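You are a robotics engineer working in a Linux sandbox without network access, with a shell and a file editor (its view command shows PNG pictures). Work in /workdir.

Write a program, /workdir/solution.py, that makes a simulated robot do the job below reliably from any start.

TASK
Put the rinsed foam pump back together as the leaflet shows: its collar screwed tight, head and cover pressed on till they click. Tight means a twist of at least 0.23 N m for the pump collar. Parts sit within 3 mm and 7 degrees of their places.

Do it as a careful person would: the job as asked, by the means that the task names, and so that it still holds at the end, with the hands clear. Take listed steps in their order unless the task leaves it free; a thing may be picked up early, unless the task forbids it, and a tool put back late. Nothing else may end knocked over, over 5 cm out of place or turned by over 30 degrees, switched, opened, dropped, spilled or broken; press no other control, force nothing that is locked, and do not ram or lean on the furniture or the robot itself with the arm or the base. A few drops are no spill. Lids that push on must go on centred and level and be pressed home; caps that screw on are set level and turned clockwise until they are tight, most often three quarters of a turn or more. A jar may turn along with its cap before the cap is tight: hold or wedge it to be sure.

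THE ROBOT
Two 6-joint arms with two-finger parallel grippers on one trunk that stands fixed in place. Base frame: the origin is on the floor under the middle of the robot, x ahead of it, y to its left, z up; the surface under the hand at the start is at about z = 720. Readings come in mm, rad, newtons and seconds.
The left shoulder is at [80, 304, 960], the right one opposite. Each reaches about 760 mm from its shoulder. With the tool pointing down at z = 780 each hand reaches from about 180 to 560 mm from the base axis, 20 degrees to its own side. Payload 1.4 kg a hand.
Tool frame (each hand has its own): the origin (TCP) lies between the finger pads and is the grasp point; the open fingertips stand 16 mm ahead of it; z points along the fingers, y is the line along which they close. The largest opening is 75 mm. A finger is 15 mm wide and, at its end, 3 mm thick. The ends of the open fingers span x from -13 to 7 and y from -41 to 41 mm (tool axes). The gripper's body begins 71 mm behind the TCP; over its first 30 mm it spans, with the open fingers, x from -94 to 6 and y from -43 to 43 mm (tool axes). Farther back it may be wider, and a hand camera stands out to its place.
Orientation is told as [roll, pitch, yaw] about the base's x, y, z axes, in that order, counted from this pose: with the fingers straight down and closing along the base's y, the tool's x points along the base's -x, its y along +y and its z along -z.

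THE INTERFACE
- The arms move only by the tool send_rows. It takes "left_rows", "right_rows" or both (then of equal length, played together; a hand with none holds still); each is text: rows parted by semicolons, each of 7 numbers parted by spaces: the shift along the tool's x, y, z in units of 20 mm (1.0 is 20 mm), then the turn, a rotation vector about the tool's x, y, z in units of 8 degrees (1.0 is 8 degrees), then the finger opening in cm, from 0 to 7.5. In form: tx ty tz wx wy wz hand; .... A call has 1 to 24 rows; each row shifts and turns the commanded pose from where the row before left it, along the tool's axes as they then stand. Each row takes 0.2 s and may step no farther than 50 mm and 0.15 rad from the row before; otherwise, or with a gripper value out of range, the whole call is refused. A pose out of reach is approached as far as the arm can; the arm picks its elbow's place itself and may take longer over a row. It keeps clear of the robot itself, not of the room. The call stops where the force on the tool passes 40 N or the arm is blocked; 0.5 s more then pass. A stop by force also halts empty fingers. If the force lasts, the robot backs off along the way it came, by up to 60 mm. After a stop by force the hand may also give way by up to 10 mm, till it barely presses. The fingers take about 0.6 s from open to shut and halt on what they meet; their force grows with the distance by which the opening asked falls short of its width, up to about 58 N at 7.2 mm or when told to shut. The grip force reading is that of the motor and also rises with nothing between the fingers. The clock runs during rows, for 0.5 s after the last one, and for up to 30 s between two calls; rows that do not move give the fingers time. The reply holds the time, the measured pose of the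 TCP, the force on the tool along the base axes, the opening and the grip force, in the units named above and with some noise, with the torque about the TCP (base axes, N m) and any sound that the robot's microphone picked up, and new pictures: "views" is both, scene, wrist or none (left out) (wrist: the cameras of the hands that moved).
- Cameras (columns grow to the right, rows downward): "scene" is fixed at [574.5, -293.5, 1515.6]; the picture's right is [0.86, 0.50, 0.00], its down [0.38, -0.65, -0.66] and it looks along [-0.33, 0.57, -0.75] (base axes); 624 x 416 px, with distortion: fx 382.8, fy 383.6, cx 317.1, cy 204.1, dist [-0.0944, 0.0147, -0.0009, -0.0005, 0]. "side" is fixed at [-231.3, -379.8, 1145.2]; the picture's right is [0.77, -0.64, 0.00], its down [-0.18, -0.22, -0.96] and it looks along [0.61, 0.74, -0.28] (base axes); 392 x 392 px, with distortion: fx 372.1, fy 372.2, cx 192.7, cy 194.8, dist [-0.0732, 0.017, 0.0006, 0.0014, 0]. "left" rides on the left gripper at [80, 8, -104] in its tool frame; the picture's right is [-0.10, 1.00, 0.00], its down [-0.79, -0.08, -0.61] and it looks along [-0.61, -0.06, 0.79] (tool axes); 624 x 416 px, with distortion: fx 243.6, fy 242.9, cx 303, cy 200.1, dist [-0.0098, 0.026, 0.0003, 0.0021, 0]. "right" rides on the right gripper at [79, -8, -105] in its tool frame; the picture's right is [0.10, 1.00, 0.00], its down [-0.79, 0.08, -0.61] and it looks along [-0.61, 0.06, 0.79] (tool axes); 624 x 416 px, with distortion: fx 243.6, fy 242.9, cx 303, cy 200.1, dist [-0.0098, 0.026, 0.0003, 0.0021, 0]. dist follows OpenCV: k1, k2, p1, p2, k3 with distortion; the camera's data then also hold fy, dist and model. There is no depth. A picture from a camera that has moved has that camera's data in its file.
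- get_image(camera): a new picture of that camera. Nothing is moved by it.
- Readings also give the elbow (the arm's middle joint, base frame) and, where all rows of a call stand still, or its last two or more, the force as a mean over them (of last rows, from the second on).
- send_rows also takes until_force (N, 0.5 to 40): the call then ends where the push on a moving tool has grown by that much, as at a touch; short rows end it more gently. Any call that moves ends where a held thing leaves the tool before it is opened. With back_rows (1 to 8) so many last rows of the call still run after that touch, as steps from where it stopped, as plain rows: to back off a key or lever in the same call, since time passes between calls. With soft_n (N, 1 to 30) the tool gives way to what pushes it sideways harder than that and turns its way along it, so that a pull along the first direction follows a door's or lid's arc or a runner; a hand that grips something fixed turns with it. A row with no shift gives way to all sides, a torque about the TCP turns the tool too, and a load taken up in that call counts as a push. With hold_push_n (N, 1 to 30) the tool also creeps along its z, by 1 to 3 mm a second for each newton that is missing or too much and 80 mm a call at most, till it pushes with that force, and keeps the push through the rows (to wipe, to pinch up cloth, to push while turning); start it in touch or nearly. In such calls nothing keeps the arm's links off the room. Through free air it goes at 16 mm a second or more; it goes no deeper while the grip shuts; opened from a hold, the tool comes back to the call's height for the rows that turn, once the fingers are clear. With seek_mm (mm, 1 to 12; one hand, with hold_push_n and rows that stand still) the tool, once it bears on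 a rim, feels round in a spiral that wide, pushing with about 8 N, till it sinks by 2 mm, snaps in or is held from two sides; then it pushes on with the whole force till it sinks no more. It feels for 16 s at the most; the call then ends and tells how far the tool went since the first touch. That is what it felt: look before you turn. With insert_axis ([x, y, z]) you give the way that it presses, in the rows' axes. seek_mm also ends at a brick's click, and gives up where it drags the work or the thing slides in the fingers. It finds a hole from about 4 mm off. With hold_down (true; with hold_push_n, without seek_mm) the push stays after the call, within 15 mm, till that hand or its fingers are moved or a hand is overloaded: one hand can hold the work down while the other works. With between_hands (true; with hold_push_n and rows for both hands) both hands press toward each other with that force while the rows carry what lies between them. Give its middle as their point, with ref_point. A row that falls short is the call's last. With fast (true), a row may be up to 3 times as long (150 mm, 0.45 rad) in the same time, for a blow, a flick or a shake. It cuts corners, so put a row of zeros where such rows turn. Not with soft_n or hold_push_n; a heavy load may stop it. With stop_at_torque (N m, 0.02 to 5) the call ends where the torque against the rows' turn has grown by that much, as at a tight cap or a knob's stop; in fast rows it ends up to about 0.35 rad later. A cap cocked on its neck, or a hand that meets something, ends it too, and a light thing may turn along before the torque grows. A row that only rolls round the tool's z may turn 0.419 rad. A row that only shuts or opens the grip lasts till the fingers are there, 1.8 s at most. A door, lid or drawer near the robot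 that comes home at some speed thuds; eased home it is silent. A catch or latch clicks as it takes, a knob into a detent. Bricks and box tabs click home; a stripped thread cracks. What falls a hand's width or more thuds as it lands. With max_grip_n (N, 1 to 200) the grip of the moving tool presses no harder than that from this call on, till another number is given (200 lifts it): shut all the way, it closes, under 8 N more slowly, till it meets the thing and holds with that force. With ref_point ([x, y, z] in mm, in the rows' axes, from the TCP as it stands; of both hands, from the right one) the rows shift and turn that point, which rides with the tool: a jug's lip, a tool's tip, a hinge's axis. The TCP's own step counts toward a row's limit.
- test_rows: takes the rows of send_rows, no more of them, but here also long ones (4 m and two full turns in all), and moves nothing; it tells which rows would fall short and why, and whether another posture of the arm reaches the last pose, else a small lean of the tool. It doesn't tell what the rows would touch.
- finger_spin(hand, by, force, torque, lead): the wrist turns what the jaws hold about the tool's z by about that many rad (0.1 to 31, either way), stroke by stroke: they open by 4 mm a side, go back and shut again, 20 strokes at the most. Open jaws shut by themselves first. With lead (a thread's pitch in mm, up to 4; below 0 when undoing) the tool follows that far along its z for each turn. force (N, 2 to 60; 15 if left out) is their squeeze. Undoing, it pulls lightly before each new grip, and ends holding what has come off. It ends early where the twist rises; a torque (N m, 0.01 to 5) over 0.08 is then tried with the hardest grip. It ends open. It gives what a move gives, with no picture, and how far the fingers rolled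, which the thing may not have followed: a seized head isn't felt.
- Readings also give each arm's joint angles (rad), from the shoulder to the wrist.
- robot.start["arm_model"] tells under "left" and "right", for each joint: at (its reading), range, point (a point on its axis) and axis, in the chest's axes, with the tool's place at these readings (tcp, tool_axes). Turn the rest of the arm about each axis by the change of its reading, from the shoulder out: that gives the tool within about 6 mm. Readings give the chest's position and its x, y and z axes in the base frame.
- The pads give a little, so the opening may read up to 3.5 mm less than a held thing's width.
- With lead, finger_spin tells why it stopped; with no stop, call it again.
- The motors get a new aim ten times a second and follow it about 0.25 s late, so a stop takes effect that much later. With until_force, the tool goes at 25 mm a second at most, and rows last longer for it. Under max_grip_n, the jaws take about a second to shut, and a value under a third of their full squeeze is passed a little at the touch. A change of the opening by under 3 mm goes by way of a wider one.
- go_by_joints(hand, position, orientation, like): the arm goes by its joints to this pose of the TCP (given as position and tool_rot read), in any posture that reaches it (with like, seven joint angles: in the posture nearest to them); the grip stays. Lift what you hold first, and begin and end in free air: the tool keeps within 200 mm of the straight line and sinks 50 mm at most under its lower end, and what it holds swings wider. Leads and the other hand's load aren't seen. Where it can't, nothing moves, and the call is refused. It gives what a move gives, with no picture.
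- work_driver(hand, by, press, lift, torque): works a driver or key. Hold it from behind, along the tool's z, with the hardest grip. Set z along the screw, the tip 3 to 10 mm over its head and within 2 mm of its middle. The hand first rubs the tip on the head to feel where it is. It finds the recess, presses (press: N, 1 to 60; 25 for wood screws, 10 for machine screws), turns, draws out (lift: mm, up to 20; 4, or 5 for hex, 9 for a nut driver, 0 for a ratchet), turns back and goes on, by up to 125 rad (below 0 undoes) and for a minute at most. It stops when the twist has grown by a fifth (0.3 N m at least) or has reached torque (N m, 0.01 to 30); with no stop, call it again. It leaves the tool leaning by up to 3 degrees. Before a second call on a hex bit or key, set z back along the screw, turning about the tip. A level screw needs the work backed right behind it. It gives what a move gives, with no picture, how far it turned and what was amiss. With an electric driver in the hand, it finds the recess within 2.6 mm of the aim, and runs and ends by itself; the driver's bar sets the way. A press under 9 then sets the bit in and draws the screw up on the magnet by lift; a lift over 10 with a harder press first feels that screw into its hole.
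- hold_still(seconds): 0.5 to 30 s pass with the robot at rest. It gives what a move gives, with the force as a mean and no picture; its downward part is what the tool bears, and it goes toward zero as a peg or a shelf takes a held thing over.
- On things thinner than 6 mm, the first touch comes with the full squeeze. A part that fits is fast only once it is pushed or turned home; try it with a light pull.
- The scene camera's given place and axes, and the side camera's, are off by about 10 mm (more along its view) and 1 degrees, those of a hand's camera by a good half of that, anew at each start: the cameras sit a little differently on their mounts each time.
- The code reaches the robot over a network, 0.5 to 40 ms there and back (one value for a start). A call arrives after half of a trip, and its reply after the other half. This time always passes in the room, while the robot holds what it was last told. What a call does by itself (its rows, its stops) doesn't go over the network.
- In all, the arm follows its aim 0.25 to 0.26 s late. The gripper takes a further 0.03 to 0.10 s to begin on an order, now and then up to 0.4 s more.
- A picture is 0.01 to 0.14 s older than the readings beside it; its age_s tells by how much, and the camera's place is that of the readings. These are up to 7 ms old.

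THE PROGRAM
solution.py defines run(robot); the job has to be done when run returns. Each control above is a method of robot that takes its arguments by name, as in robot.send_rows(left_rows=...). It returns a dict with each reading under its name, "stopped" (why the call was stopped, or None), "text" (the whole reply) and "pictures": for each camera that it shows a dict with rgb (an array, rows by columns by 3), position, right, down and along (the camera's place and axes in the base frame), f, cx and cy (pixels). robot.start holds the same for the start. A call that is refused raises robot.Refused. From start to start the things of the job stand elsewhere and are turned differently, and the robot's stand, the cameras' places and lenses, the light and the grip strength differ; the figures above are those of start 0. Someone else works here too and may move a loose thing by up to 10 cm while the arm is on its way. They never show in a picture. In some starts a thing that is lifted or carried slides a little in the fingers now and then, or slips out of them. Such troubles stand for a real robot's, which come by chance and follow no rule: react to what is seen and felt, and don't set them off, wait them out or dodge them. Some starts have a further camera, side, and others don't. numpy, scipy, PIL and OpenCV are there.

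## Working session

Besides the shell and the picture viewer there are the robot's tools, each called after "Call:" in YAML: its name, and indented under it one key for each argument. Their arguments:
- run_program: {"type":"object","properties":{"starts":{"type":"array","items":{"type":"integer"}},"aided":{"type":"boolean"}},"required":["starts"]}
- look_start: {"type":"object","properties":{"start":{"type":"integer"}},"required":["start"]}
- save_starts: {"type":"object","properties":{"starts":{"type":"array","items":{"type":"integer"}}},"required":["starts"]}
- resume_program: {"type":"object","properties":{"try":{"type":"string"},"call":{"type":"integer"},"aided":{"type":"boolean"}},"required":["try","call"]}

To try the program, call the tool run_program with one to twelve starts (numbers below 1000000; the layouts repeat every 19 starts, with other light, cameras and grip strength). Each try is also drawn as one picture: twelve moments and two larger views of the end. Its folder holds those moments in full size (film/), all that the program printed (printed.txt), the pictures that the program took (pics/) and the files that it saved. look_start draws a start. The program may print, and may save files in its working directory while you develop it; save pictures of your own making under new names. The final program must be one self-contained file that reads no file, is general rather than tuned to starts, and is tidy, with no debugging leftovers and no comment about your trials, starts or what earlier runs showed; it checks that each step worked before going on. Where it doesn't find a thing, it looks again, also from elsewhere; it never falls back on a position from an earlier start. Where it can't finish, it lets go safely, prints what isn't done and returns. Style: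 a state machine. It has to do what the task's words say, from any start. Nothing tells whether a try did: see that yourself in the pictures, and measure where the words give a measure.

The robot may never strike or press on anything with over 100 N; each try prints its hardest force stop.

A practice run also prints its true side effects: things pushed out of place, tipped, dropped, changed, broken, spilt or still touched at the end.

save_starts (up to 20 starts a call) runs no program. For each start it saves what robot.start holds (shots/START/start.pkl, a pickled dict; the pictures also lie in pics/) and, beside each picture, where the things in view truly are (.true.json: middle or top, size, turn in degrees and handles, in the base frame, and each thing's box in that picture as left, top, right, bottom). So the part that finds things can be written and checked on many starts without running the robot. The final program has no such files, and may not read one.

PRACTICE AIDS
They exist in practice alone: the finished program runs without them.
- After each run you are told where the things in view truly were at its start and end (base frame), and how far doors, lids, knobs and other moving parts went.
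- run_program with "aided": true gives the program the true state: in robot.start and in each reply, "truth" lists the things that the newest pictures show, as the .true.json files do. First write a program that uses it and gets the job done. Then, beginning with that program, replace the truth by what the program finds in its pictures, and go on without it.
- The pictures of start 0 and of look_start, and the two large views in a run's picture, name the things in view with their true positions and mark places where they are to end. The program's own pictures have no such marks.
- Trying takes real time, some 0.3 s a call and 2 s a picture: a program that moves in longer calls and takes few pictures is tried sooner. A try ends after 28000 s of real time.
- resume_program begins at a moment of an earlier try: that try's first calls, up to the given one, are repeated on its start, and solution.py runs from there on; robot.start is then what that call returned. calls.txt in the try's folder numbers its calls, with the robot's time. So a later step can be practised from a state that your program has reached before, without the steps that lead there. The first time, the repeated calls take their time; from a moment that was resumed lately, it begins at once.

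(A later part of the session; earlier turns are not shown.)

```bash
cd /workdir; ls; ls dev dev/src; wc -l dev/src/*; cat dev/build.sh dev/both.sh
```

```text
dev
pics
runs
shots
solution.py
start0
dev:
E.pkl
__pycache__
arm.py
base.py
both.sh
build.sh
cache.py
crop.py
errfit.py
errfit2.py
errs.pkl
errs.py
fing.pkl
fingers.py
logrobot.py
mont.py
phys.py
pump.py
reach.py
show.py
src
surveys
t_look.py
t_ortho.py
t_plan.py
t_scene.py
t_survey.py
truth.py
vis.py

dev/src:
1_geometry.py
2_parts.py
3_vision.py
4_room.py
5_arm.py
6_plans.py
7_job.py
  189 dev/src/1_geometry.py
  160 dev/src/2_parts.py
  321 dev/src/3_vision.py
  224 dev/src/4_room.py
  199 dev/src/5_arm.py
  203 dev/src/6_plans.py
  530 dev/src/7_job.py
 1826 total
#!/bin/sh
cd /workdir/dev; cat src/[0-9]*.py > pump.py
#!/bin/sh
cd /workdir/dev; sh build.sh; export OMP_NUM_THREADS=1 OPENBLAS_NUM_THREADS=1
python3 $1 0 1 2 3 4 5 6 7 8 9 > /tmp/a.txt 2>&1 &  python3 $1 10 11 12 13 14 15 16 17 18 > /tmp/b.txt 2>&1; wait; cat /tmp/a.txt /tmp/b.txt
```

```bash
cd /workdir; cat dev/src/1_geometry.py dev/src/2_parts.py
```

```text
"""Puts a foam pump back together with two arms.

The hand cameras survey the table; the same pictures calibrate the soft arms. Each part is then
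picked, measured in the hand against the pump by both cameras, lowered in, and checked. Lengths are
in mm, angles in rad, and positions in the base frame unless a name says otherwise.
"""
from dataclasses import dataclass, replace
from itertools import islice, product

import cv2
import numpy as np
from scipy.optimize import least_squares
from scipy.spatial.distance import cdist
from scipy.spatial.transform import Rotation

TABLE = 720.0
UP = np.array([0.0, 0.0, 1.0])
DOWN = np.diag([-1.0, 1.0, -1.0])


class Setback(Exception):
    """A step did not work out; the state machine looks again and retries."""


# ---------------------------------------------------------------- geometry

def norm(v):
    return np.sqrt(np.einsum("...i,...i", v, v))


def unit(v):
    return v / np.maximum(norm(v), 1e-9)[..., None]


def turn(vector):
    return Rotation.from_rotvec(vector).as_matrix()


def turn_vector(matrix):
    return Rotation.from_matrix(matrix).as_rotvec()


def about(axis, angle):
    angle = np.asarray(angle, float)
    rot = np.zeros(angle.shape + (3, 3))
    i, j = (axis + 1) % 3, (axis + 2) % 3
    rot[..., axis, axis] = 1
    rot[..., i, i] = rot[..., j, j] = np.cos(angle)
    rot[..., j, i], rot[..., i, j] = np.sin(angle), -np.sin(angle)
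    return rot


def facing(yaw, lean=0.0, roll=0.0):
    """Tool axes with the fingers leaning from straight down toward the heading yaw."""
    return about(2, yaw) @ about(1, -np.asarray(lean)) @ about(0, roll) @ DOWN


def frame(axis):
    """Right-handed axes whose z is the given one; y is level, and the base's y where z is about plumb."""
    x = unit(np.cross([0, 1, 0] if abs(axis[2]) > 0.94 else np.cross(UP, axis), axis))
    return np.c_[x, np.cross(axis, x), axis]


def angle_between(a, b):
    return np.arctan2(norm(np.cross(a, b)), a @ b)


def swing_onto(a, b):
    """The shortest rotation that takes the direction a to b."""
    return turn(unit(np.cross(a, b)) * angle_between(a, b))


def circle(count):
    return np.arange(count) * 2 * np.pi / count


def grid(*axes):
    return np.stack(np.meshgrid(*axes, indexing="ij"), -1).reshape(-1, len(axes)).astype(float)


def span(half, step):
    return np.arange(-int(half / step), int(half / step) + 1) * step


# ---------------------------------------------------------------- the arm's build

JOINT_LOW = np.array([-2.5, -1.536, -1.536, -3.107, -1.536, -2.059])
JOINT_HIGH = np.array([2.5, 2.059, 1.483, -0.035, 1.536, 2.059])
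LINKS = np.array([264.0, np.hypot(245, 60), 74.0])
ELBOW_BEND = np.arctan2(245, 60)
TO_WRIST = np.array([-44.0, 0.0, -166.2])
FINGERTIP = 16.0
ERROR_SPREAD = np.repeat([4.0, 2.0, 10.0, 1.0], [6, 3, 3, 3])


def forward(base, q):
    """TCP, tool axes, and the places of shoulder, elbow and the two wrist joints."""
    pitch = np.cumsum(q[..., 1:4], -1) + [0, ELBOW_BEND, np.pi]
    zero = np.zeros(q.shape[:-1] + (1,))
    out = 20 + np.concatenate([zero, np.cumsum(LINKS * np.sin(pitch), -1)], -1)
    high = np.concatenate([zero, np.cumsum(LINKS * np.cos(pitch), -1)], -1)
    chain = base + np.stack([out * np.cos(q[..., :1]), out * np.sin(q[..., :1]), high], -1)
    rot = (about(2, q[..., 0]) @ about(1, pitch[..., 2] - np.pi)
           @ about(0, q[..., 4]) @ about(2, q[..., 5]) @ DOWN)
    return chain[..., 3, :] - rot @ TO_WRIST, rot, chain


def inverse(base, tcp, rot):
    wrist = tcp + rot @ TO_WRIST - base
    heading = np.arctan2(wrist[..., 1], wrist[..., 0])
    m = about(2, -heading) @ rot @ DOWN
    pitch = np.arctan2(m[..., 0, 2], m[..., 2, 2])
    out = norm(wrist[..., :2]) - 20 + LINKS[2] * np.sin(pitch)
    high = wrist[..., 2] + LINKS[2] * np.cos(pitch)
    upper, fore = LINKS[:2]
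    bend = np.arccos(np.clip((out ** 2 + high ** 2 - upper ** 2 - fore ** 2) / (2 * upper * fore), -1, 1))
    shoulder = np.arctan2(out, high) - np.arctan2(fore * np.sin(bend), upper + fore * np.cos(bend))
    elbow = bend - ELBOW_BEND
    return np.stack([heading, shoulder, elbow, pitch - shoulder - elbow,
                     -np.arcsin(np.clip(m[..., 1, 2], -1, 1)), np.arctan2(m[..., 1, 0], m[..., 1, 1])], -1)


def joint_room(q):
    """How far the joints are from their limits and the elbow from being stretched."""
    return np.minimum(np.minimum(q - JOINT_LOW, JOINT_HIGH - q).min(-1), q[..., 2] + ELBOW_BEND - 0.45)


def joint_error(error, q):
    """What the true joints differ from the read ones: six offsets and three sags, in 0.01 rad."""
    tcp, rot, chain = forward(np.zeros(3), q)
    weight = tcp + rot @ [-44, 0, -120]
    out = np.stack([np.cos(q[..., 0]), np.sin(q[..., 0]), 0 * q[..., 0]], -1)
    lever = ((weight[..., None, :] - chain[..., :3, :]) * out[..., None, :]).sum(-1) / 300
    change = np.zeros(q.shape) + error[:6]
    change[..., 1:4] += error[6:9] * (lever - [0.9, 0.5, 0])
    return change / 100


def finger_balls():
    """Balls (x, y, z, radius) that fill the finger on the tool's +y side when it is shut."""
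    balls = []
    for z in (13.5, 8, 1, -8, -19, -32, -47, -61):
        far = np.interp(z, [-62, -42, 16], [-94, -57, -6.5])
        radius = np.interp(z, [-53, -11, 16], [12.5, 3.7, 2.0])
        count = 2 + int((6.6 - far) / (2 * radius + 6))
        balls += [(x, radius, z, radius) for x in np.linspace(6.6 - radius, far + radius, count)]
    return np.array(balls)


FINGER_BALLS = finger_balls()
PALM_BALLS = np.vstack([np.c_[grid([-81, -56, -31, -6], [-31, 0, 31], [-86]), np.full(12, 17.0)],
                        [(-44, 0, -125, 40), (-44, 0, -160, 42)]])
CAMERA_BALLS = np.array([(86, 0, -113, 24), (50, 0, -125, 10), (20, 0, -130, 10)], float)

# The outlines of the two fingers as the left hand's camera sees them when they are shut.
FINGER_OUTLINES = np.array([
    [(6.88, -24.8, -59.48), (6.57, -25.04, -52.77), (6.62, -7.36, -10.89), (6.46, -2.81, 15.36),
     (6.75, -0.11, 16.69), (-6.76, 0.32, 15.32), (-56.66, -2.73, -41.62)],
    [(4.31, 24.9, -60.95), (5.98, 23.6, -48.44), (6.57, 7.35, -10.92), (6.44, 2.81, 15.36),
     (6.74, 0.16, 16.66), (-6.8, -0.34, 15.3), (-46.93, 1.91, -30.59)]])


def hand_balls(gap):
    """Groups of balls in tool axes: two fingers, the palm, the camera."""
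    finger = FINGER_BALLS + [0, gap / 2, 0, 0]
    return [finger, finger * [1, -1, 1, 1], PALM_BALLS, CAMERA_BALLS]


def link_balls(chain):
    """Balls along the upper arm, the forearm and the wrist, with the wrist's motor."""
    elbow, knuckle, wrist = chain[..., 1, :], chain[..., 2, :], chain[..., 3, :]
    along = unit(knuckle - elbow)
    level = unit((knuckle - chain[..., 0, :]) * [1, 1, 0])
    side = np.cross(UP, level)
    back = np.cross(along, side)
    motor = np.cross(unit(wrist - knuckle), side)
    centres = [chain[..., 0, :] * (1 - f) + elbow * f for f in (0.5, 0.75, 1)]
    centres += [elbow * (1 - f) + knuckle * f + back * 50 * (1 - f) for f in (0.15, 0.35, 0.55, 0.78, 1)]
    centres += [wrist, wrist + motor * 58]
    centres = np.stack(centres, -2)
    return np.concatenate([centres, np.full(centres.shape[:-1] + (1,), 44.0)], -1)


def carried(balls, tcp, rot):
    """Balls in tool axes, placed at one pose or at many."""
    centres = tcp[..., None, :] + balls[:, :3] @ np.swapaxes(rot, -1, -2)
    return np.concatenate([centres, np.broadcast_to(balls[:, 3:], centres.shape[:-1] + (1,))], -1)


# ---------------------------------------------------------------- the parts

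class Kind:
    """A part as a solid of revolution.

    The profile, (radius, height), runs from the foot up the outside and down the inside. The tint
    is the mix of red, green and blue in which the part is brighter than its surroundings (none for
    a part that is told by its fine texture), and contrast is by about how much at least. The part is
    held at the height pinch over its foot, with squeeze newtons.
    """

    def __init__(self, name, profile, tint, contrast, pinch=0.0, squeeze=0.0, clear=False):
        self.name, self.contrast, self.pinch, self.squeeze, self.clear = name, contrast, pinch, squeeze, clear
        self.profile = np.array(profile, float)
        self.tint = None if tint is None else np.array(tint, np.float32)
        self.radius, self.height = self.profile.max(0)
        section = np.zeros((int(self.height * 5) + 12, int(self.radius * 5) + 12), np.uint8)
        corners = self.profile - (self.profile[:, :1] == 0) * [1, 0]
        cv2.fillPoly(section, [np.round((corners * 5 + [0, 5]) * 16).astype(np.int32)], 1, shift=4)
        self.section = section > 0
        self.core = cv2.erode(section, np.ones((3, 3), np.uint8), borderType=cv2.BORDER_REPLICATE) > 0
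        self.field = cv2.distanceTransform(1 - np.pad(section, ((150, 150), (0, 150))), cv2.DIST_L2, 0) / 5
        self.width = 2 * self.radius_at(pinch - 3, pinch + 3)
        self.known_edges = {}

    def radius_at(self, low, high):
        rows = self.section[max(int(low * 5) + 5, 0):max(int(high * 5) + 6, 0)]
        return np.nonzero(rows.any(0))[0].max() / 5 if rows.any() else 0.0

    def distance(self, radial, height):
        cell = np.stack([height * 5 + 155, radial * 5], -1)
        inside = np.clip(cell, 0, np.array(self.field.shape) - 1)
        row, column = np.moveaxis(np.round(inside).astype(int), -1, 0)
        return np.hypot(self.field[row, column], norm(cell - inside) / 5)

    def hit(self, section, starts, ways, reach):
        points = starts[:, None] + reach[None, :, None] * ways[:, None]
        row = np.clip(np.round(points[..., 2] * 5 + 5).astype(int), 0, section.shape[0] - 1)
        column = np.minimum(np.round(norm(points[..., :2]) * 5).astype(int), section.shape[1] - 1)
        return section[row, column].any(1)

    def edges(self, eye):
        """Points, tangents and outward ways (zero off the outline) of the edges seen from eye."""
        sight = eye - UP * self.height / 2
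        key = (round(np.arctan2(sight[2], norm(sight[:2])) / 0.03), round(np.log(max(norm(sight), 60)) / 0.06))
        if key not in self.known_edges:
            rise, distance = key[0] * 0.03, np.exp(key[1] * 0.06)
            spot = distance * np.array([abs(np.cos(rise)), 0, np.sin(rise)]) + UP * self.height / 2
            self.known_edges[key] = self.trace_edges(spot, distance / 100)
        return self.known_edges[key] @ about(2, np.arctan2(eye[1], eye[0])).T

    def trace_edges(self, eye, step):
        def swept(pairs, angles):
            return np.stack(np.broadcast_arrays(pairs[..., 0] * np.cos(angles), pairs[..., 0] * np.sin(angles),
                                                pairs[..., 1]), -1)

        runs = np.diff(self.profile, axis=0)
        normals = unit(runs[:, ::-1] * [1, -1])
        found = []
        for k, (start, run, normal) in enumerate(zip(self.profile, runs, normals)):
            cosine = (start[0] - normal[1] * (eye[2] - start[1]) / max(normal[0], 1e-6)) / eye[0]
            if normal[0] > 1e-3 and abs(cosine) < 1:
                count = max(1, int(norm(run) / step))
                line = start + (np.arange(count)[:, None] + 0.5) / count * run
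                for angle in np.arccos(cosine) * np.array([[1], [-1]]) * np.ones(count):
                    found.append([swept(line, angle), swept(unit(run), angle), swept(normal, angle)])
            before = normals[k - 1]
            if k and start[0] > 0 and before[0] * normal[1] > before[1] * normal[0]:
                count = max(6, int(2 * np.pi * start[0] / step))
                angle = (np.arange(count) + 0.5) * 2 * np.pi / count
                ring = swept(start, angle)
                lit = [((eye - ring) * swept(n, angle)).sum(1) > 0 for n in (before, normal)]
                rim = lit[0] != lit[1]
                keep = rim | (lit[0] & lit[1] & (before @ normal < 0.8))
                tangent = swept(np.array([1.0, 0]), angle + np.pi / 2)
                found.append([ring[keep], tangent[keep], (swept(before + normal, angle) * rim[:, None])[keep]])
        points, tangents, normals = np.concatenate(found, 1)
        sight = unit(eye - points)
        reach = np.arange(0.8, np.hypot(self.height, 2 * self.radius), 0.8)
        outward = unit(np.cross(tangents, sight))
        outward *= np.sign((outward * normals).sum(1))[:, None]
        outward[self.hit(self.section, points + 0.8 * outward, sight, np.r_[-reach, reach])] = 0
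        return np.array([points, tangents, outward])[:, ~self.hit(self.core, points, sight, reach)]

    def rests(self):
        """Ways to lie on the table other than upright: the axis' slope and the middle's height."""
        hull = cv2.convexHull(np.vstack([self.profile, self.profile * [-1, 1]]).astype(np.float32))[:, 0]
        middle = np.array([0, self.height / 2])
        found = []
        for a, b in zip(hull, np.roll(hull, -1, 0)):
            inward = unit((b - a)[::-1] * [1, -1])
            inward *= np.sign(inward @ (middle - a))
            if norm(b - a) > 0.3 * self.height and inward[0] >= 0 and inward[1] < 0.9:
                found.append((np.arccos(np.clip(inward[1], -1, 1)), inward @ (middle - a)))
        return found


GREY = (0.33, 0.33, 0.33)
BOTTLE = Kind("bottle", [(0, 0), (27, 0), (29, 2), (29, 88.5), (26, 96), (19.2, 102.5), (19.2, 118), (16.6, 118),
                         (16.6, 100), (26, 88), (26, 3), (0, 3)], GREY, 0.1, pinch=111, squeeze=30)
BARREL = Kind("barrel", [(0, 0), (3, 0), (3, 42), (7.5, 44), (7.5, 72), (16, 76), (16, 106), (19, 106), (19, 114),
                         (14.3, 114), (14.3, 80), (5.5, 76), (5.5, 50), (0, 50)], (-1, 0, 1), 0.15, pinch=110, squeeze=35)
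SPRING = Kind("spring", [(0, 0), (5, 0), (5, 36), (0, 36)], None, 0.1, pinch=32, squeeze=10)
PIN = Kind("pin", [(0, 0), (1, 0), (2.5, 3), (2.5, 26), (5, 26), (5, 28.5), (2.7, 28.5), (2.7, 44), (1.5, 46), (0, 46)],
           (1, -0.5, -0.5), 0.15, pinch=40, squeeze=12)
PISTON = Kind("piston", [(0, 0), (13.5, 0), (13.5, 10), (6.2, 10), (6.2, 47.2), (4, 47.2), (4, 12), (0, 12)],
              (-0.5, 1, -0.5), 0.1, pinch=38, squeeze=35)
COLLAR = Kind("collar", [(20.5, 0), (25.2, 0), (25.2, 14.4), (23, 14.4), (23, 24), (10, 24), (10, 30.3), (6.8, 30.3),
                         (6.8, 20.5), (20.5, 20.5), (20.5, 0)], (0.5, 0.5, -1), 0.2, pinch=9.5, squeeze=35)
MESH = Kind("mesh", [(0, 0), (3.5, 0), (3.5, 10), (6, 10), (6, 20), (0, 20)], (1, 0, -1), 0.2, pinch=18, squeeze=20)
HEAD = Kind("head", [(6.3, 0), (9.2, 0), (9.2, 20), (15.5, 22), (15.5, 28), (14, 29.4), (0, 29.4), (0, 21), (6.3, 21),
                     (6.3, 0)], (-0.33, -0.33, -0.33), 0.15, pinch=23, squeeze=35)
COVER = Kind("cover", [(0, 0), (26, 0), (26, 52), (24, 54), (0, 54)], GREY, 0.03, pinch=33, squeeze=35, clear=True)
HOUSING = Kind("housing", [(0, 0), (29, 0), (29, 115), (22, 127), (0, 130)], (-1, 0, 1), 0.06, clear=True)

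# The leaflet's order, with the height of each part's foot over the table in the finished pump.
SEAT = {BOTTLE: 0.0, BARREL: 12.0, SPRING: 62.0, PIN: 72.0, PISTON: 100.5, COLLAR: 105.8, MESH: 138.0,
        HEAD: 137.0, COVER: 120.2}
PUMP_BELOW_MESH = tuple(SEAT)[:6]
HOLDER_PLATE, HOLDER_RAIL = 5.0, 20.0


@dataclass
class Body:
    """A part where it is believed to be. What lies under floor is hidden in something else."""
    kind: Kind
    middle: np.ndarray
    axis: np.ndarray
    floor: float = -np.inf
    score: float = 0.0

    def at(self, height):
        return self.middle + self.axis * (height - self.kind.height / 2)

    @property
    def upright(self):
        return self.axis[2] > 0.94

    def moved(self, shift, rot=np.eye(3)):
        return Body(self.kind, shift + rot @ self.middle, rot @ self.axis, score=self.score)

    def distance(self, points):
        offset = points - self.at(0)
        height = offset @ self.axis
        return self.kind.distance(norm(offset - height[..., None] * self.axis), height)

    def balls(self):
        """Small balls that trace the part's skin from inside."""
        found = []
        for height in np.linspace(2, self.kind.height - 2, 2 + int(self.kind.height / 12)):
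            radius = self.kind.radius_at(height - 2, height + 2)
            ring = about(2, circle(8 if radius > 8 else 1))[:, :, 0] @ frame(self.axis).T * (radius - 2) * (radius > 8)
            found += [np.r_[self.at(height) + spoke, 2.0] for spoke in ring]
        return np.array(found)


def standing(kind, xy, foot=0.0, floor=-np.inf):
    return Body(kind, np.array([xy[0], xy[1], TABLE + foot + kind.height / 2]), UP, TABLE + floor)
```

```bash
cd /workdir; cat dev/src/3_vision.py
```

```text
# ---------------------------------------------------------------- pictures

class Lens:
    def __init__(self, picture):
        self.focal = np.array([picture["f"], picture.get("fy", picture["f"])], float)
        self.centre = np.array([picture["cx"], picture["cy"]], float)
        self.bend = picture.get("dist", [0.0] * 5)

    def pixels(self, points):
        depth = np.maximum(points[..., 2], 0.3 * norm(points[..., :2]) + 1e-6)
        x, y = points[..., 0] / depth, points[..., 1] / depth
        r = x * x + y * y
        k1, k2, p1, p2, k3 = self.bend
        gain = 1 + r * (k1 + r * (k2 + r * k3))
        return np.stack([x * gain + 2 * p1 * x * y + p2 * (r + 2 * x * x),
                         y * gain + p1 * (r + 2 * y * y) + 2 * p2 * x * y], -1) * self.focal + self.centre

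    def ray(self, pixel):
        ray = np.r_[(pixel - self.centre) / self.focal, 1.0]
        for _ in range(12):
            ray[:2] += 0.8 * (pixel - self.pixels(ray)) / self.focal
        return unit(ray)


def sample(image, pixels, outside=0.0):
    flat = pixels.reshape(-1, 2).astype(np.float32)
    padded = np.vstack([flat, np.zeros((1024 - len(flat) % 1024, 2), np.float32)]).reshape(-1, 1024, 2)
    values = cv2.remap(image, padded, None, cv2.INTER_LINEAR, borderValue=outside)
    return values.ravel()[:len(flat)].reshape(pixels.shape[:-1])


def find_edges(image, pixels, normals, reach, signed=True):
    """Along each normal, the offset of the image's nearest steep fall, and its steepness."""
    steps = span(reach + 1.5, 0.5)
    lines = pixels[:, None] + steps[None, :, None] * normals[:, None]
    beside = 0.8 * normals[:, None, ::-1] * [1, -1]
    values = (2 * sample(image, lines) + sample(image, lines + beside) + sample(image, lines - beside)) / 4
    fall = values[:, :-2] - values[:, 2:]
    fall = (fall[:, :-2] + 2 * fall[:, 1:-1] + fall[:, 2:]) / 4
    fall = fall if signed else np.abs(fall)
    steps = steps[3:-3]
    before, here, after = fall[:, :-2], fall[:, 1:-1], fall[:, 2:]
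    merit = np.where((here >= before) & (here >= after), here, 0) * np.exp(-0.5 * (steps / reach) ** 2)
    best = np.arange(len(pixels)), merit.argmax(1)
    offset = steps[best[1]] + 0.25 * (before - after)[best] / np.minimum((before - 2 * here + after)[best], -1e-6)
    found = merit[best] > 0
    return offset * found, here[best] * found


def find_mount(picture, eye, axes, side, gap):
    """Corrects a hand camera's place in its tool frame by the outline of the fingers."""
    lens = Lens(picture)
    dark = -np.log(picture["rgb"].astype(np.float32).mean(2) + 20)
    points, tangents, hands = [], [], []
    for outline, way in zip(FINGER_OUTLINES, (-1, 1)):
        corners = (outline + [0, way * gap / 2, 0]) * [1, side, 1]
        for a, b in zip(corners, corners[1:]):
            count = int(np.clip(norm(b - a) / 3.5, 1, 14))
            points += [a + f * (b - a) for f in (np.arange(count) + 1.5) / (count + 2)]
            tangents += [unit(b - a)] * count
            hands += [-way * side] * count
    points, tangents, hands = np.array(points), np.array(tangents), np.array(hands)

    def outline_at(change):
        rot = axes @ turn(change[3:] / 100)
        pixels = lens.pixels((points - eye - change[:3]) @ rot)
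        along = unit(lens.pixels((points + 0.1 * tangents - eye - change[:3]) @ rot) - pixels)
        return pixels, along[:, ::-1] * [1, -1] * hands[:, None]

    shifts = grid(span(14, 1.5), span(14, 1.5), span(24, 2)) @ axes.T
    pixels, normals = lens.pixels((points - eye - shifts[:, None]) @ axes), outline_at(np.zeros(6))[1]
    soft = cv2.GaussianBlur(dark, (0, 0), 1.5)
    merit = np.minimum(sample(soft, pixels - 3 * normals) - sample(soft, pixels + 3 * normals), 0.6).mean(1)
    change = np.r_[shifts[merit.argmax()], 0, 0, 0]
    dark = -picture["rgb"].astype(np.float32).mean(2)
    for reach in (6, 4, 3, 2, 1.5):
        pixels, normals = outline_at(change)
        offset, steep = find_edges(dark, pixels, normals, reach)
        found = pixels + offset[:, None] * normals
        change = least_squares(
            lambda c: np.r_[((outline_at(c)[0] - found) * normals).sum(1) * (steep > 6), c[:3] / 30, c[3:] / 3],
            change, loss="cauchy", f_scale=0.15 * reach).x
    return eye + change[:3], axes @ turn(change[3:] / 100)


class View:
    """A picture of a hand's camera, with the robot's own parts masked out."""

    def __init__(self, picture, arm):
        self.lens, self.arm, self.joints = Lens(picture), arm, arm.joints()
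        rgb = picture["rgb"].astype(np.float32)
        lit = rgb[::3, ::3][rgb[::3, ::3].min(2) >= np.percentile(rgb[::3, ::3].min(2), 55)] + 1
        white = np.median(lit / lit.mean(1, keepdims=True), 0) * max(np.percentile(lit.mean(1), 25), 30)
        self.rgb = (rgb / white).astype(np.float32)
        self.channels = {}
        self.place(np.zeros(3))
        self.mask()

    def place(self, shift):
        """Places the camera by the arm's present calibration, and by shift beyond that."""
        tcp, rot = self.arm.true_pose(self.joints)
        self.shift, self.eye, self.axes = shift, tcp + rot @ self.arm.eye + shift, rot @ self.arm.eye_axes

    def mask(self):
        hidden = np.zeros(self.rgb.shape[:2], np.uint8)
        ring = about(2, circle(12))[:, :, 0] @ self.axes.T
        for balls in [own + np.r_[self.shift, 0] for own in self.arm.outline()[:3]] + self.arm.other.outline():
            balls = balls[(balls[:, :3] - self.eye) @ self.axes[:, 2] > 15]
            if len(balls):
                rim = self.project(balls[:, None, :3] + (balls[:, None, 3:] + 0.7) * ring).reshape(-1, 2)
                cv2.fillConvexPoly(hidden, cv2.convexHull(np.clip(rim, -3000, 3000).astype(np.int32)), 1)
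        hidden[[0, -1]] = hidden[:, [0, -1]] = 1
        self.open = 1 - cv2.dilate(hidden, np.ones((5, 5), np.uint8)).astype(np.float32)

    def project(self, points):
        return self.lens.pixels((points - self.eye) @ self.axes)

    def shows(self, points):
        return sample(self.open, self.project(points)) > 0.5

    def channel(self, tint, blur=0.0):
        key = None if tint is None else tuple(tint), blur
        if key not in self.channels:
            if blur:
                image = cv2.GaussianBlur(self.channel(tint), (0, 0), blur)
            elif tint is None:
                image = 8 * np.sqrt(np.maximum(cv2.cornerMinEigenVal(np.log(self.rgb.mean(2) + 0.3), 3), 0))
                image = cv2.GaussianBlur(np.minimum(image, 0.5), (0, 0), 1.0)
            else:
                image = self.rgb @ np.float32(tint)
            self.channels[key] = image
        return self.channels[key]

    def normals(self, points, tangents, outward):
        """Pixels of edge points and their normals in the picture, outward where that is known."""
        pixels = self.project(points)
        normals = unit(self.project(points + 0.1 * tangents) - pixels)[:, ::-1] * [1, -1]
        inward = ((self.project(points + 0.1 * outward) - pixels) * normals).sum(1) < 0
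        return pixels, np.where(inward[:, None], -normals, normals)

    def edges_of(self, body):
        axes, foot = frame(body.axis), body.at(0)
        points, tangents, outward = body.kind.edges((self.eye - foot) @ axes) @ axes.T
        keep = (foot[2] + points[:, 2] > body.floor) & ~self.arm.room.behind_holder(self.eye, foot + points)
        return foot + points[keep], tangents[keep], outward[keep]

    def covered(self, points, body):
        """Which points lie behind an opaque body."""
        axes, foot = frame(body.axis), body.at(0)
        sight = (self.eye - points) @ axes
        reach = np.arange(1.5, 160, 1.5)
        return body.kind.hit(body.kind.section, (points - foot) @ axes, unit(sight), reach) & (not body.kind.clear)


# ---------------------------------------------------------------- finding things

def match(views, edges_in, tint, contrast, shifts, most=60, blur=1.0):
    """How well an outline fits the pictures at each shift: 1 for a clear edge all round in many views."""
    total, weight = np.zeros(len(shifts)), np.zeros(len(shifts))
    for view in views:
        points, tangents, outward = edges_in(view)
        chosen = np.nonzero(outward.any(1))[0]
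        if len(chosen) < 4 or not view.shows(points[chosen].mean(0) + shifts[::7]).any():
            continue
        chosen = chosen[np.linspace(0, len(chosen) - 1, min(most, len(chosen))).astype(int)]
        normals = 1.6 * blur * view.normals(points[chosen], tangents[chosen], outward[chosen])[1]
        pixels = view.project((points[chosen] + shifts[:, None]).astype(np.float32))
        image, seen = view.channel(tint, blur), sample(view.open, pixels)
        step = np.tanh((sample(image, pixels - normals) - sample(image, pixels + normals)) / contrast)
        share = min(1.0, 300 / norm(points.mean(0) - view.eye)) ** 2
        total += share * (step * seen).mean(1)
        weight += share * seen.mean(1)
    return total / (weight + 0.3)


def best_shift(views, body, shifts, **options):
    merit = match(views, lambda view: view.edges_of(body), body.kind.tint, body.kind.contrast, shifts, **options)
    return replace(body, middle=body.middle + shifts[merit.argmax()], score=merit.max())


def measure(view, body, reach, others):
    """Edge points of a body, the normals and pixels at which they are found, and their weights."""
    points, tangents, outward = view.edges_of(body)
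    keep = view.shows(points) & (outward.any(1) | (reach < 2 and body.kind.tint is not None))
    for other in others:
        keep[keep] = ~view.covered(points[keep], other)
    outline = outward[keep].any(1)
    if outline.sum() < 4:
        return None
    pixels, normals = view.normals(points[keep], tangents[keep], outward[keep])
    offset, steep = find_edges(view.channel(body.kind.tint), pixels, normals, reach)
    inner_offset, inner_steep = find_edges(view.channel(GREY), pixels, normals, reach, signed=False)
    usual = max(0.6 * np.percentile(steep[outline], 70), 0.25 * body.kind.contrast)
    weights = np.where(outline, np.clip(steep / usual, 0, 1), 0.4 * np.clip(inner_steep / 0.06, 0, 1)) ** 2
    found = pixels + np.where(outline, offset, inner_offset)[:, None] * normals
    return points[keep], normals, found, weights, outline


def fit(views, bodies, spreads, loose=(), reaches=(5, 3.5, 2.5, 1.5, 1.5)):
    """Moves bodies onto the edges in the views, and the cameras of the loose views with them.

    spreads holds for each body how far its middle may be off in x, y and z, and its axis in rad.
    Each body comes back with the share of its outline that was found as its score.
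    """
    start, bodies = bodies, [replace(body) for body in bodies]
    stiff = 1 / np.concatenate([np.r_[s, s[3], s[3]] for s in spreads] + [np.full(3, 3.0) for _ in loose]) ** 2
    for reach in reaches:
        hits, counts = np.zeros(len(bodies)), np.zeros(len(bodies))
        matrix = np.diag(stiff)
        pull = stiff * np.concatenate([np.r_[was.middle - now.middle, np.cross(now.axis, was.axis)]
                                       for was, now in zip(start, bodies)] + [-view.shift for view in loose])
        slopes, misses, weights = [np.zeros((0, len(stiff)))], [np.zeros(0)], [np.zeros(0)]
        for (k, body), view in product(enumerate(bodies), views):
            edges = measure(view, body, reach, bodies[:k] + bodies[k + 1:])
            if edges is None:
                continue
            points, normals, found, weight, outline = edges
            pixels = view.project(points)
            gain = np.stack([((view.project(points + 0.1 * e) - pixels) * normals).sum(1) * 10 for e in np.eye(3)], 1)
            slope = np.zeros((len(points), len(stiff)))
            slope[:, 6 * k:6 * k + 6] = np.c_[gain, np.cross(points - body.middle, gain)]
            if view in loose:
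                column = 6 * len(bodies) + 3 * loose.index(view)
                slope[:, column:column + 3] = -gain
            miss = ((found - pixels) * normals).sum(1)
            slopes, misses, weights = slopes + [slope], misses + [miss], weights + [weight]
            hits[k] += ((np.abs(miss) < 1.0) & (weight > 0.25) & outline).sum()
            counts[k] += outline.sum()
        slopes, misses, weights = np.vstack(slopes), np.concatenate(misses), np.concatenate(weights)
        change = np.zeros(len(stiff))
        for _ in range(4):
            trust = weights / (1 + ((misses - slopes @ change) / (0.3 * reach)) ** 2)
            change = np.linalg.solve(matrix + slopes.T @ (slopes * trust[:, None]), pull + slopes.T @ (trust * misses))
        for k, body in enumerate(bodies):
            body.middle = body.middle + change[6 * k:6 * k + 3]
            body.axis = turn(change[6 * k + 3:6 * k + 6]) @ body.axis
            body.score = hits[k] / (counts[k] + 3)
        for view, step in zip(loose, change[6 * len(bodies):].reshape(-1, 3)):
            view.place(view.shift + step)
    return bodies


def as_laid_out(kind, xy):
    """A part the way it is put ready: upright, and the pin in its holder."""
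    return standing(kind, xy, HOLDER_PLATE, HOLDER_RAIL + 2) if kind is PIN else standing(kind, xy)


def colour_masks(view):
    red, green, blue = np.moveaxis(view.rgb, 2, 0)
    light = red + green + blue + 0.25
    warm, leaf = (red - green) / light, (green - blue) / light
    return {PISTON: (green - np.maximum(red, blue)) / light > 0.06,
            COLLAR: (leaf > 0.14) & (green > 0.66 * red),
            MESH: (warm + leaf > 0.2) & (green < 0.62 * red) & (leaf > 0.06),
            PIN: (warm > 0.13) & (leaf < 0.04)}


def coloured_parts(view):
    """The standing, strongly coloured parts in a single picture whose camera may be well off."""
    found = []
    for kind, mask in colour_masks(view).items():
        _, _, stats, centres = cv2.connectedComponentsWithStats((mask & (view.open > 0.5)).astype(np.uint8))
        for area, centre in zip(stats[1:, 4], centres[1:]):
            ray = view.axes @ view.lens.ray(centre)
            if area < 8 or ray[2] > -0.3:
                continue
            body = as_laid_out(kind, (0, 0))
            level = body.middle[2] + (10 if kind is PIN else 0)
            distance = (level - view.eye[2]) / ray[2]
            size = area * (distance / view.lens.focal[0]) ** 2 * (ray @ view.axes[:, 2]) ** 3
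            if 0.5 < size / (np.pi * kind.radius ** 2) < 4:
                body.middle[:2] = (view.eye + distance * ray)[:2]
                body = best_shift([view], body, grid(span(10, 1), span(10, 1), [0]))
                body, = fit([view], [body], [(10, 10, 10, 0.01)], reaches=(2.5, 1.5, 1.5))
                if body.score > 0.55:
                    found.append(body)
    return found


def bearing(view, body):
    return view, body.kind, body.middle, view.project(body.middle)


def adjust(arms, bearings):
    """Fits the arms' errors so that all bearings of a standing part meet in one place."""
    kinds = list(dict.fromkeys(kind for _, kind, _, _ in bearings))
    heights = [as_laid_out(kind, (0, 0)).middle[2] for kind in kinds]
    places = [np.median([middle[:2] for _, k, middle, _ in bearings if k is kind], 0) for kind in kinds]
    groups = [[b for b in bearings if b[0].arm is arm] for arm in arms]

    def misses(x):
        middles = np.c_[x[30:].reshape(-1, 2), heights]
        out = []
        for arm, error, group in zip(arms, x[:30].reshape(2, 15), groups):
            out.append(0.3 * error / ERROR_SPREAD)
            if group:
                tcp, rot = arm.true_pose(np.array([b[0].joints for b in group]), error)
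                sight = middles[[kinds.index(b[1]) for b in group]] - tcp - rot @ arm.eye
                pixels = group[0][0].lens.pixels((sight[:, None] @ rot @ arm.eye_axes)[:, 0])
                out.append((pixels - [b[3] for b in group]).ravel())
        return np.concatenate(out)

    x = np.concatenate([arm.error for arm in arms] + places)
    for loss, scale in (("soft_l1", 3.0), ("cauchy", 1.0)):
        x = least_squares(misses, x, loss=loss, f_scale=scale).x
    for arm, error in zip(arms, x[:30].reshape(2, 15)):
        arm.error = error
    return dict(zip(kinds, x[30:].reshape(-1, 2)))


def agreeing(bearings, within):
    """For each kind, the largest group of bearings that point to about one place."""
    kept = []
    for kind in dict.fromkeys(b[1] for b in bearings):
        own = [b for b in bearings if b[1] is kind]
        places = np.array([b[2][:2] for b in own])
        near = norm(places[:, None] - places) < within
        kept += [b for b, close in zip(own, near[near.sum(1).argmax()]) if close and near.sum(1).max() > 1]
    return kept
```

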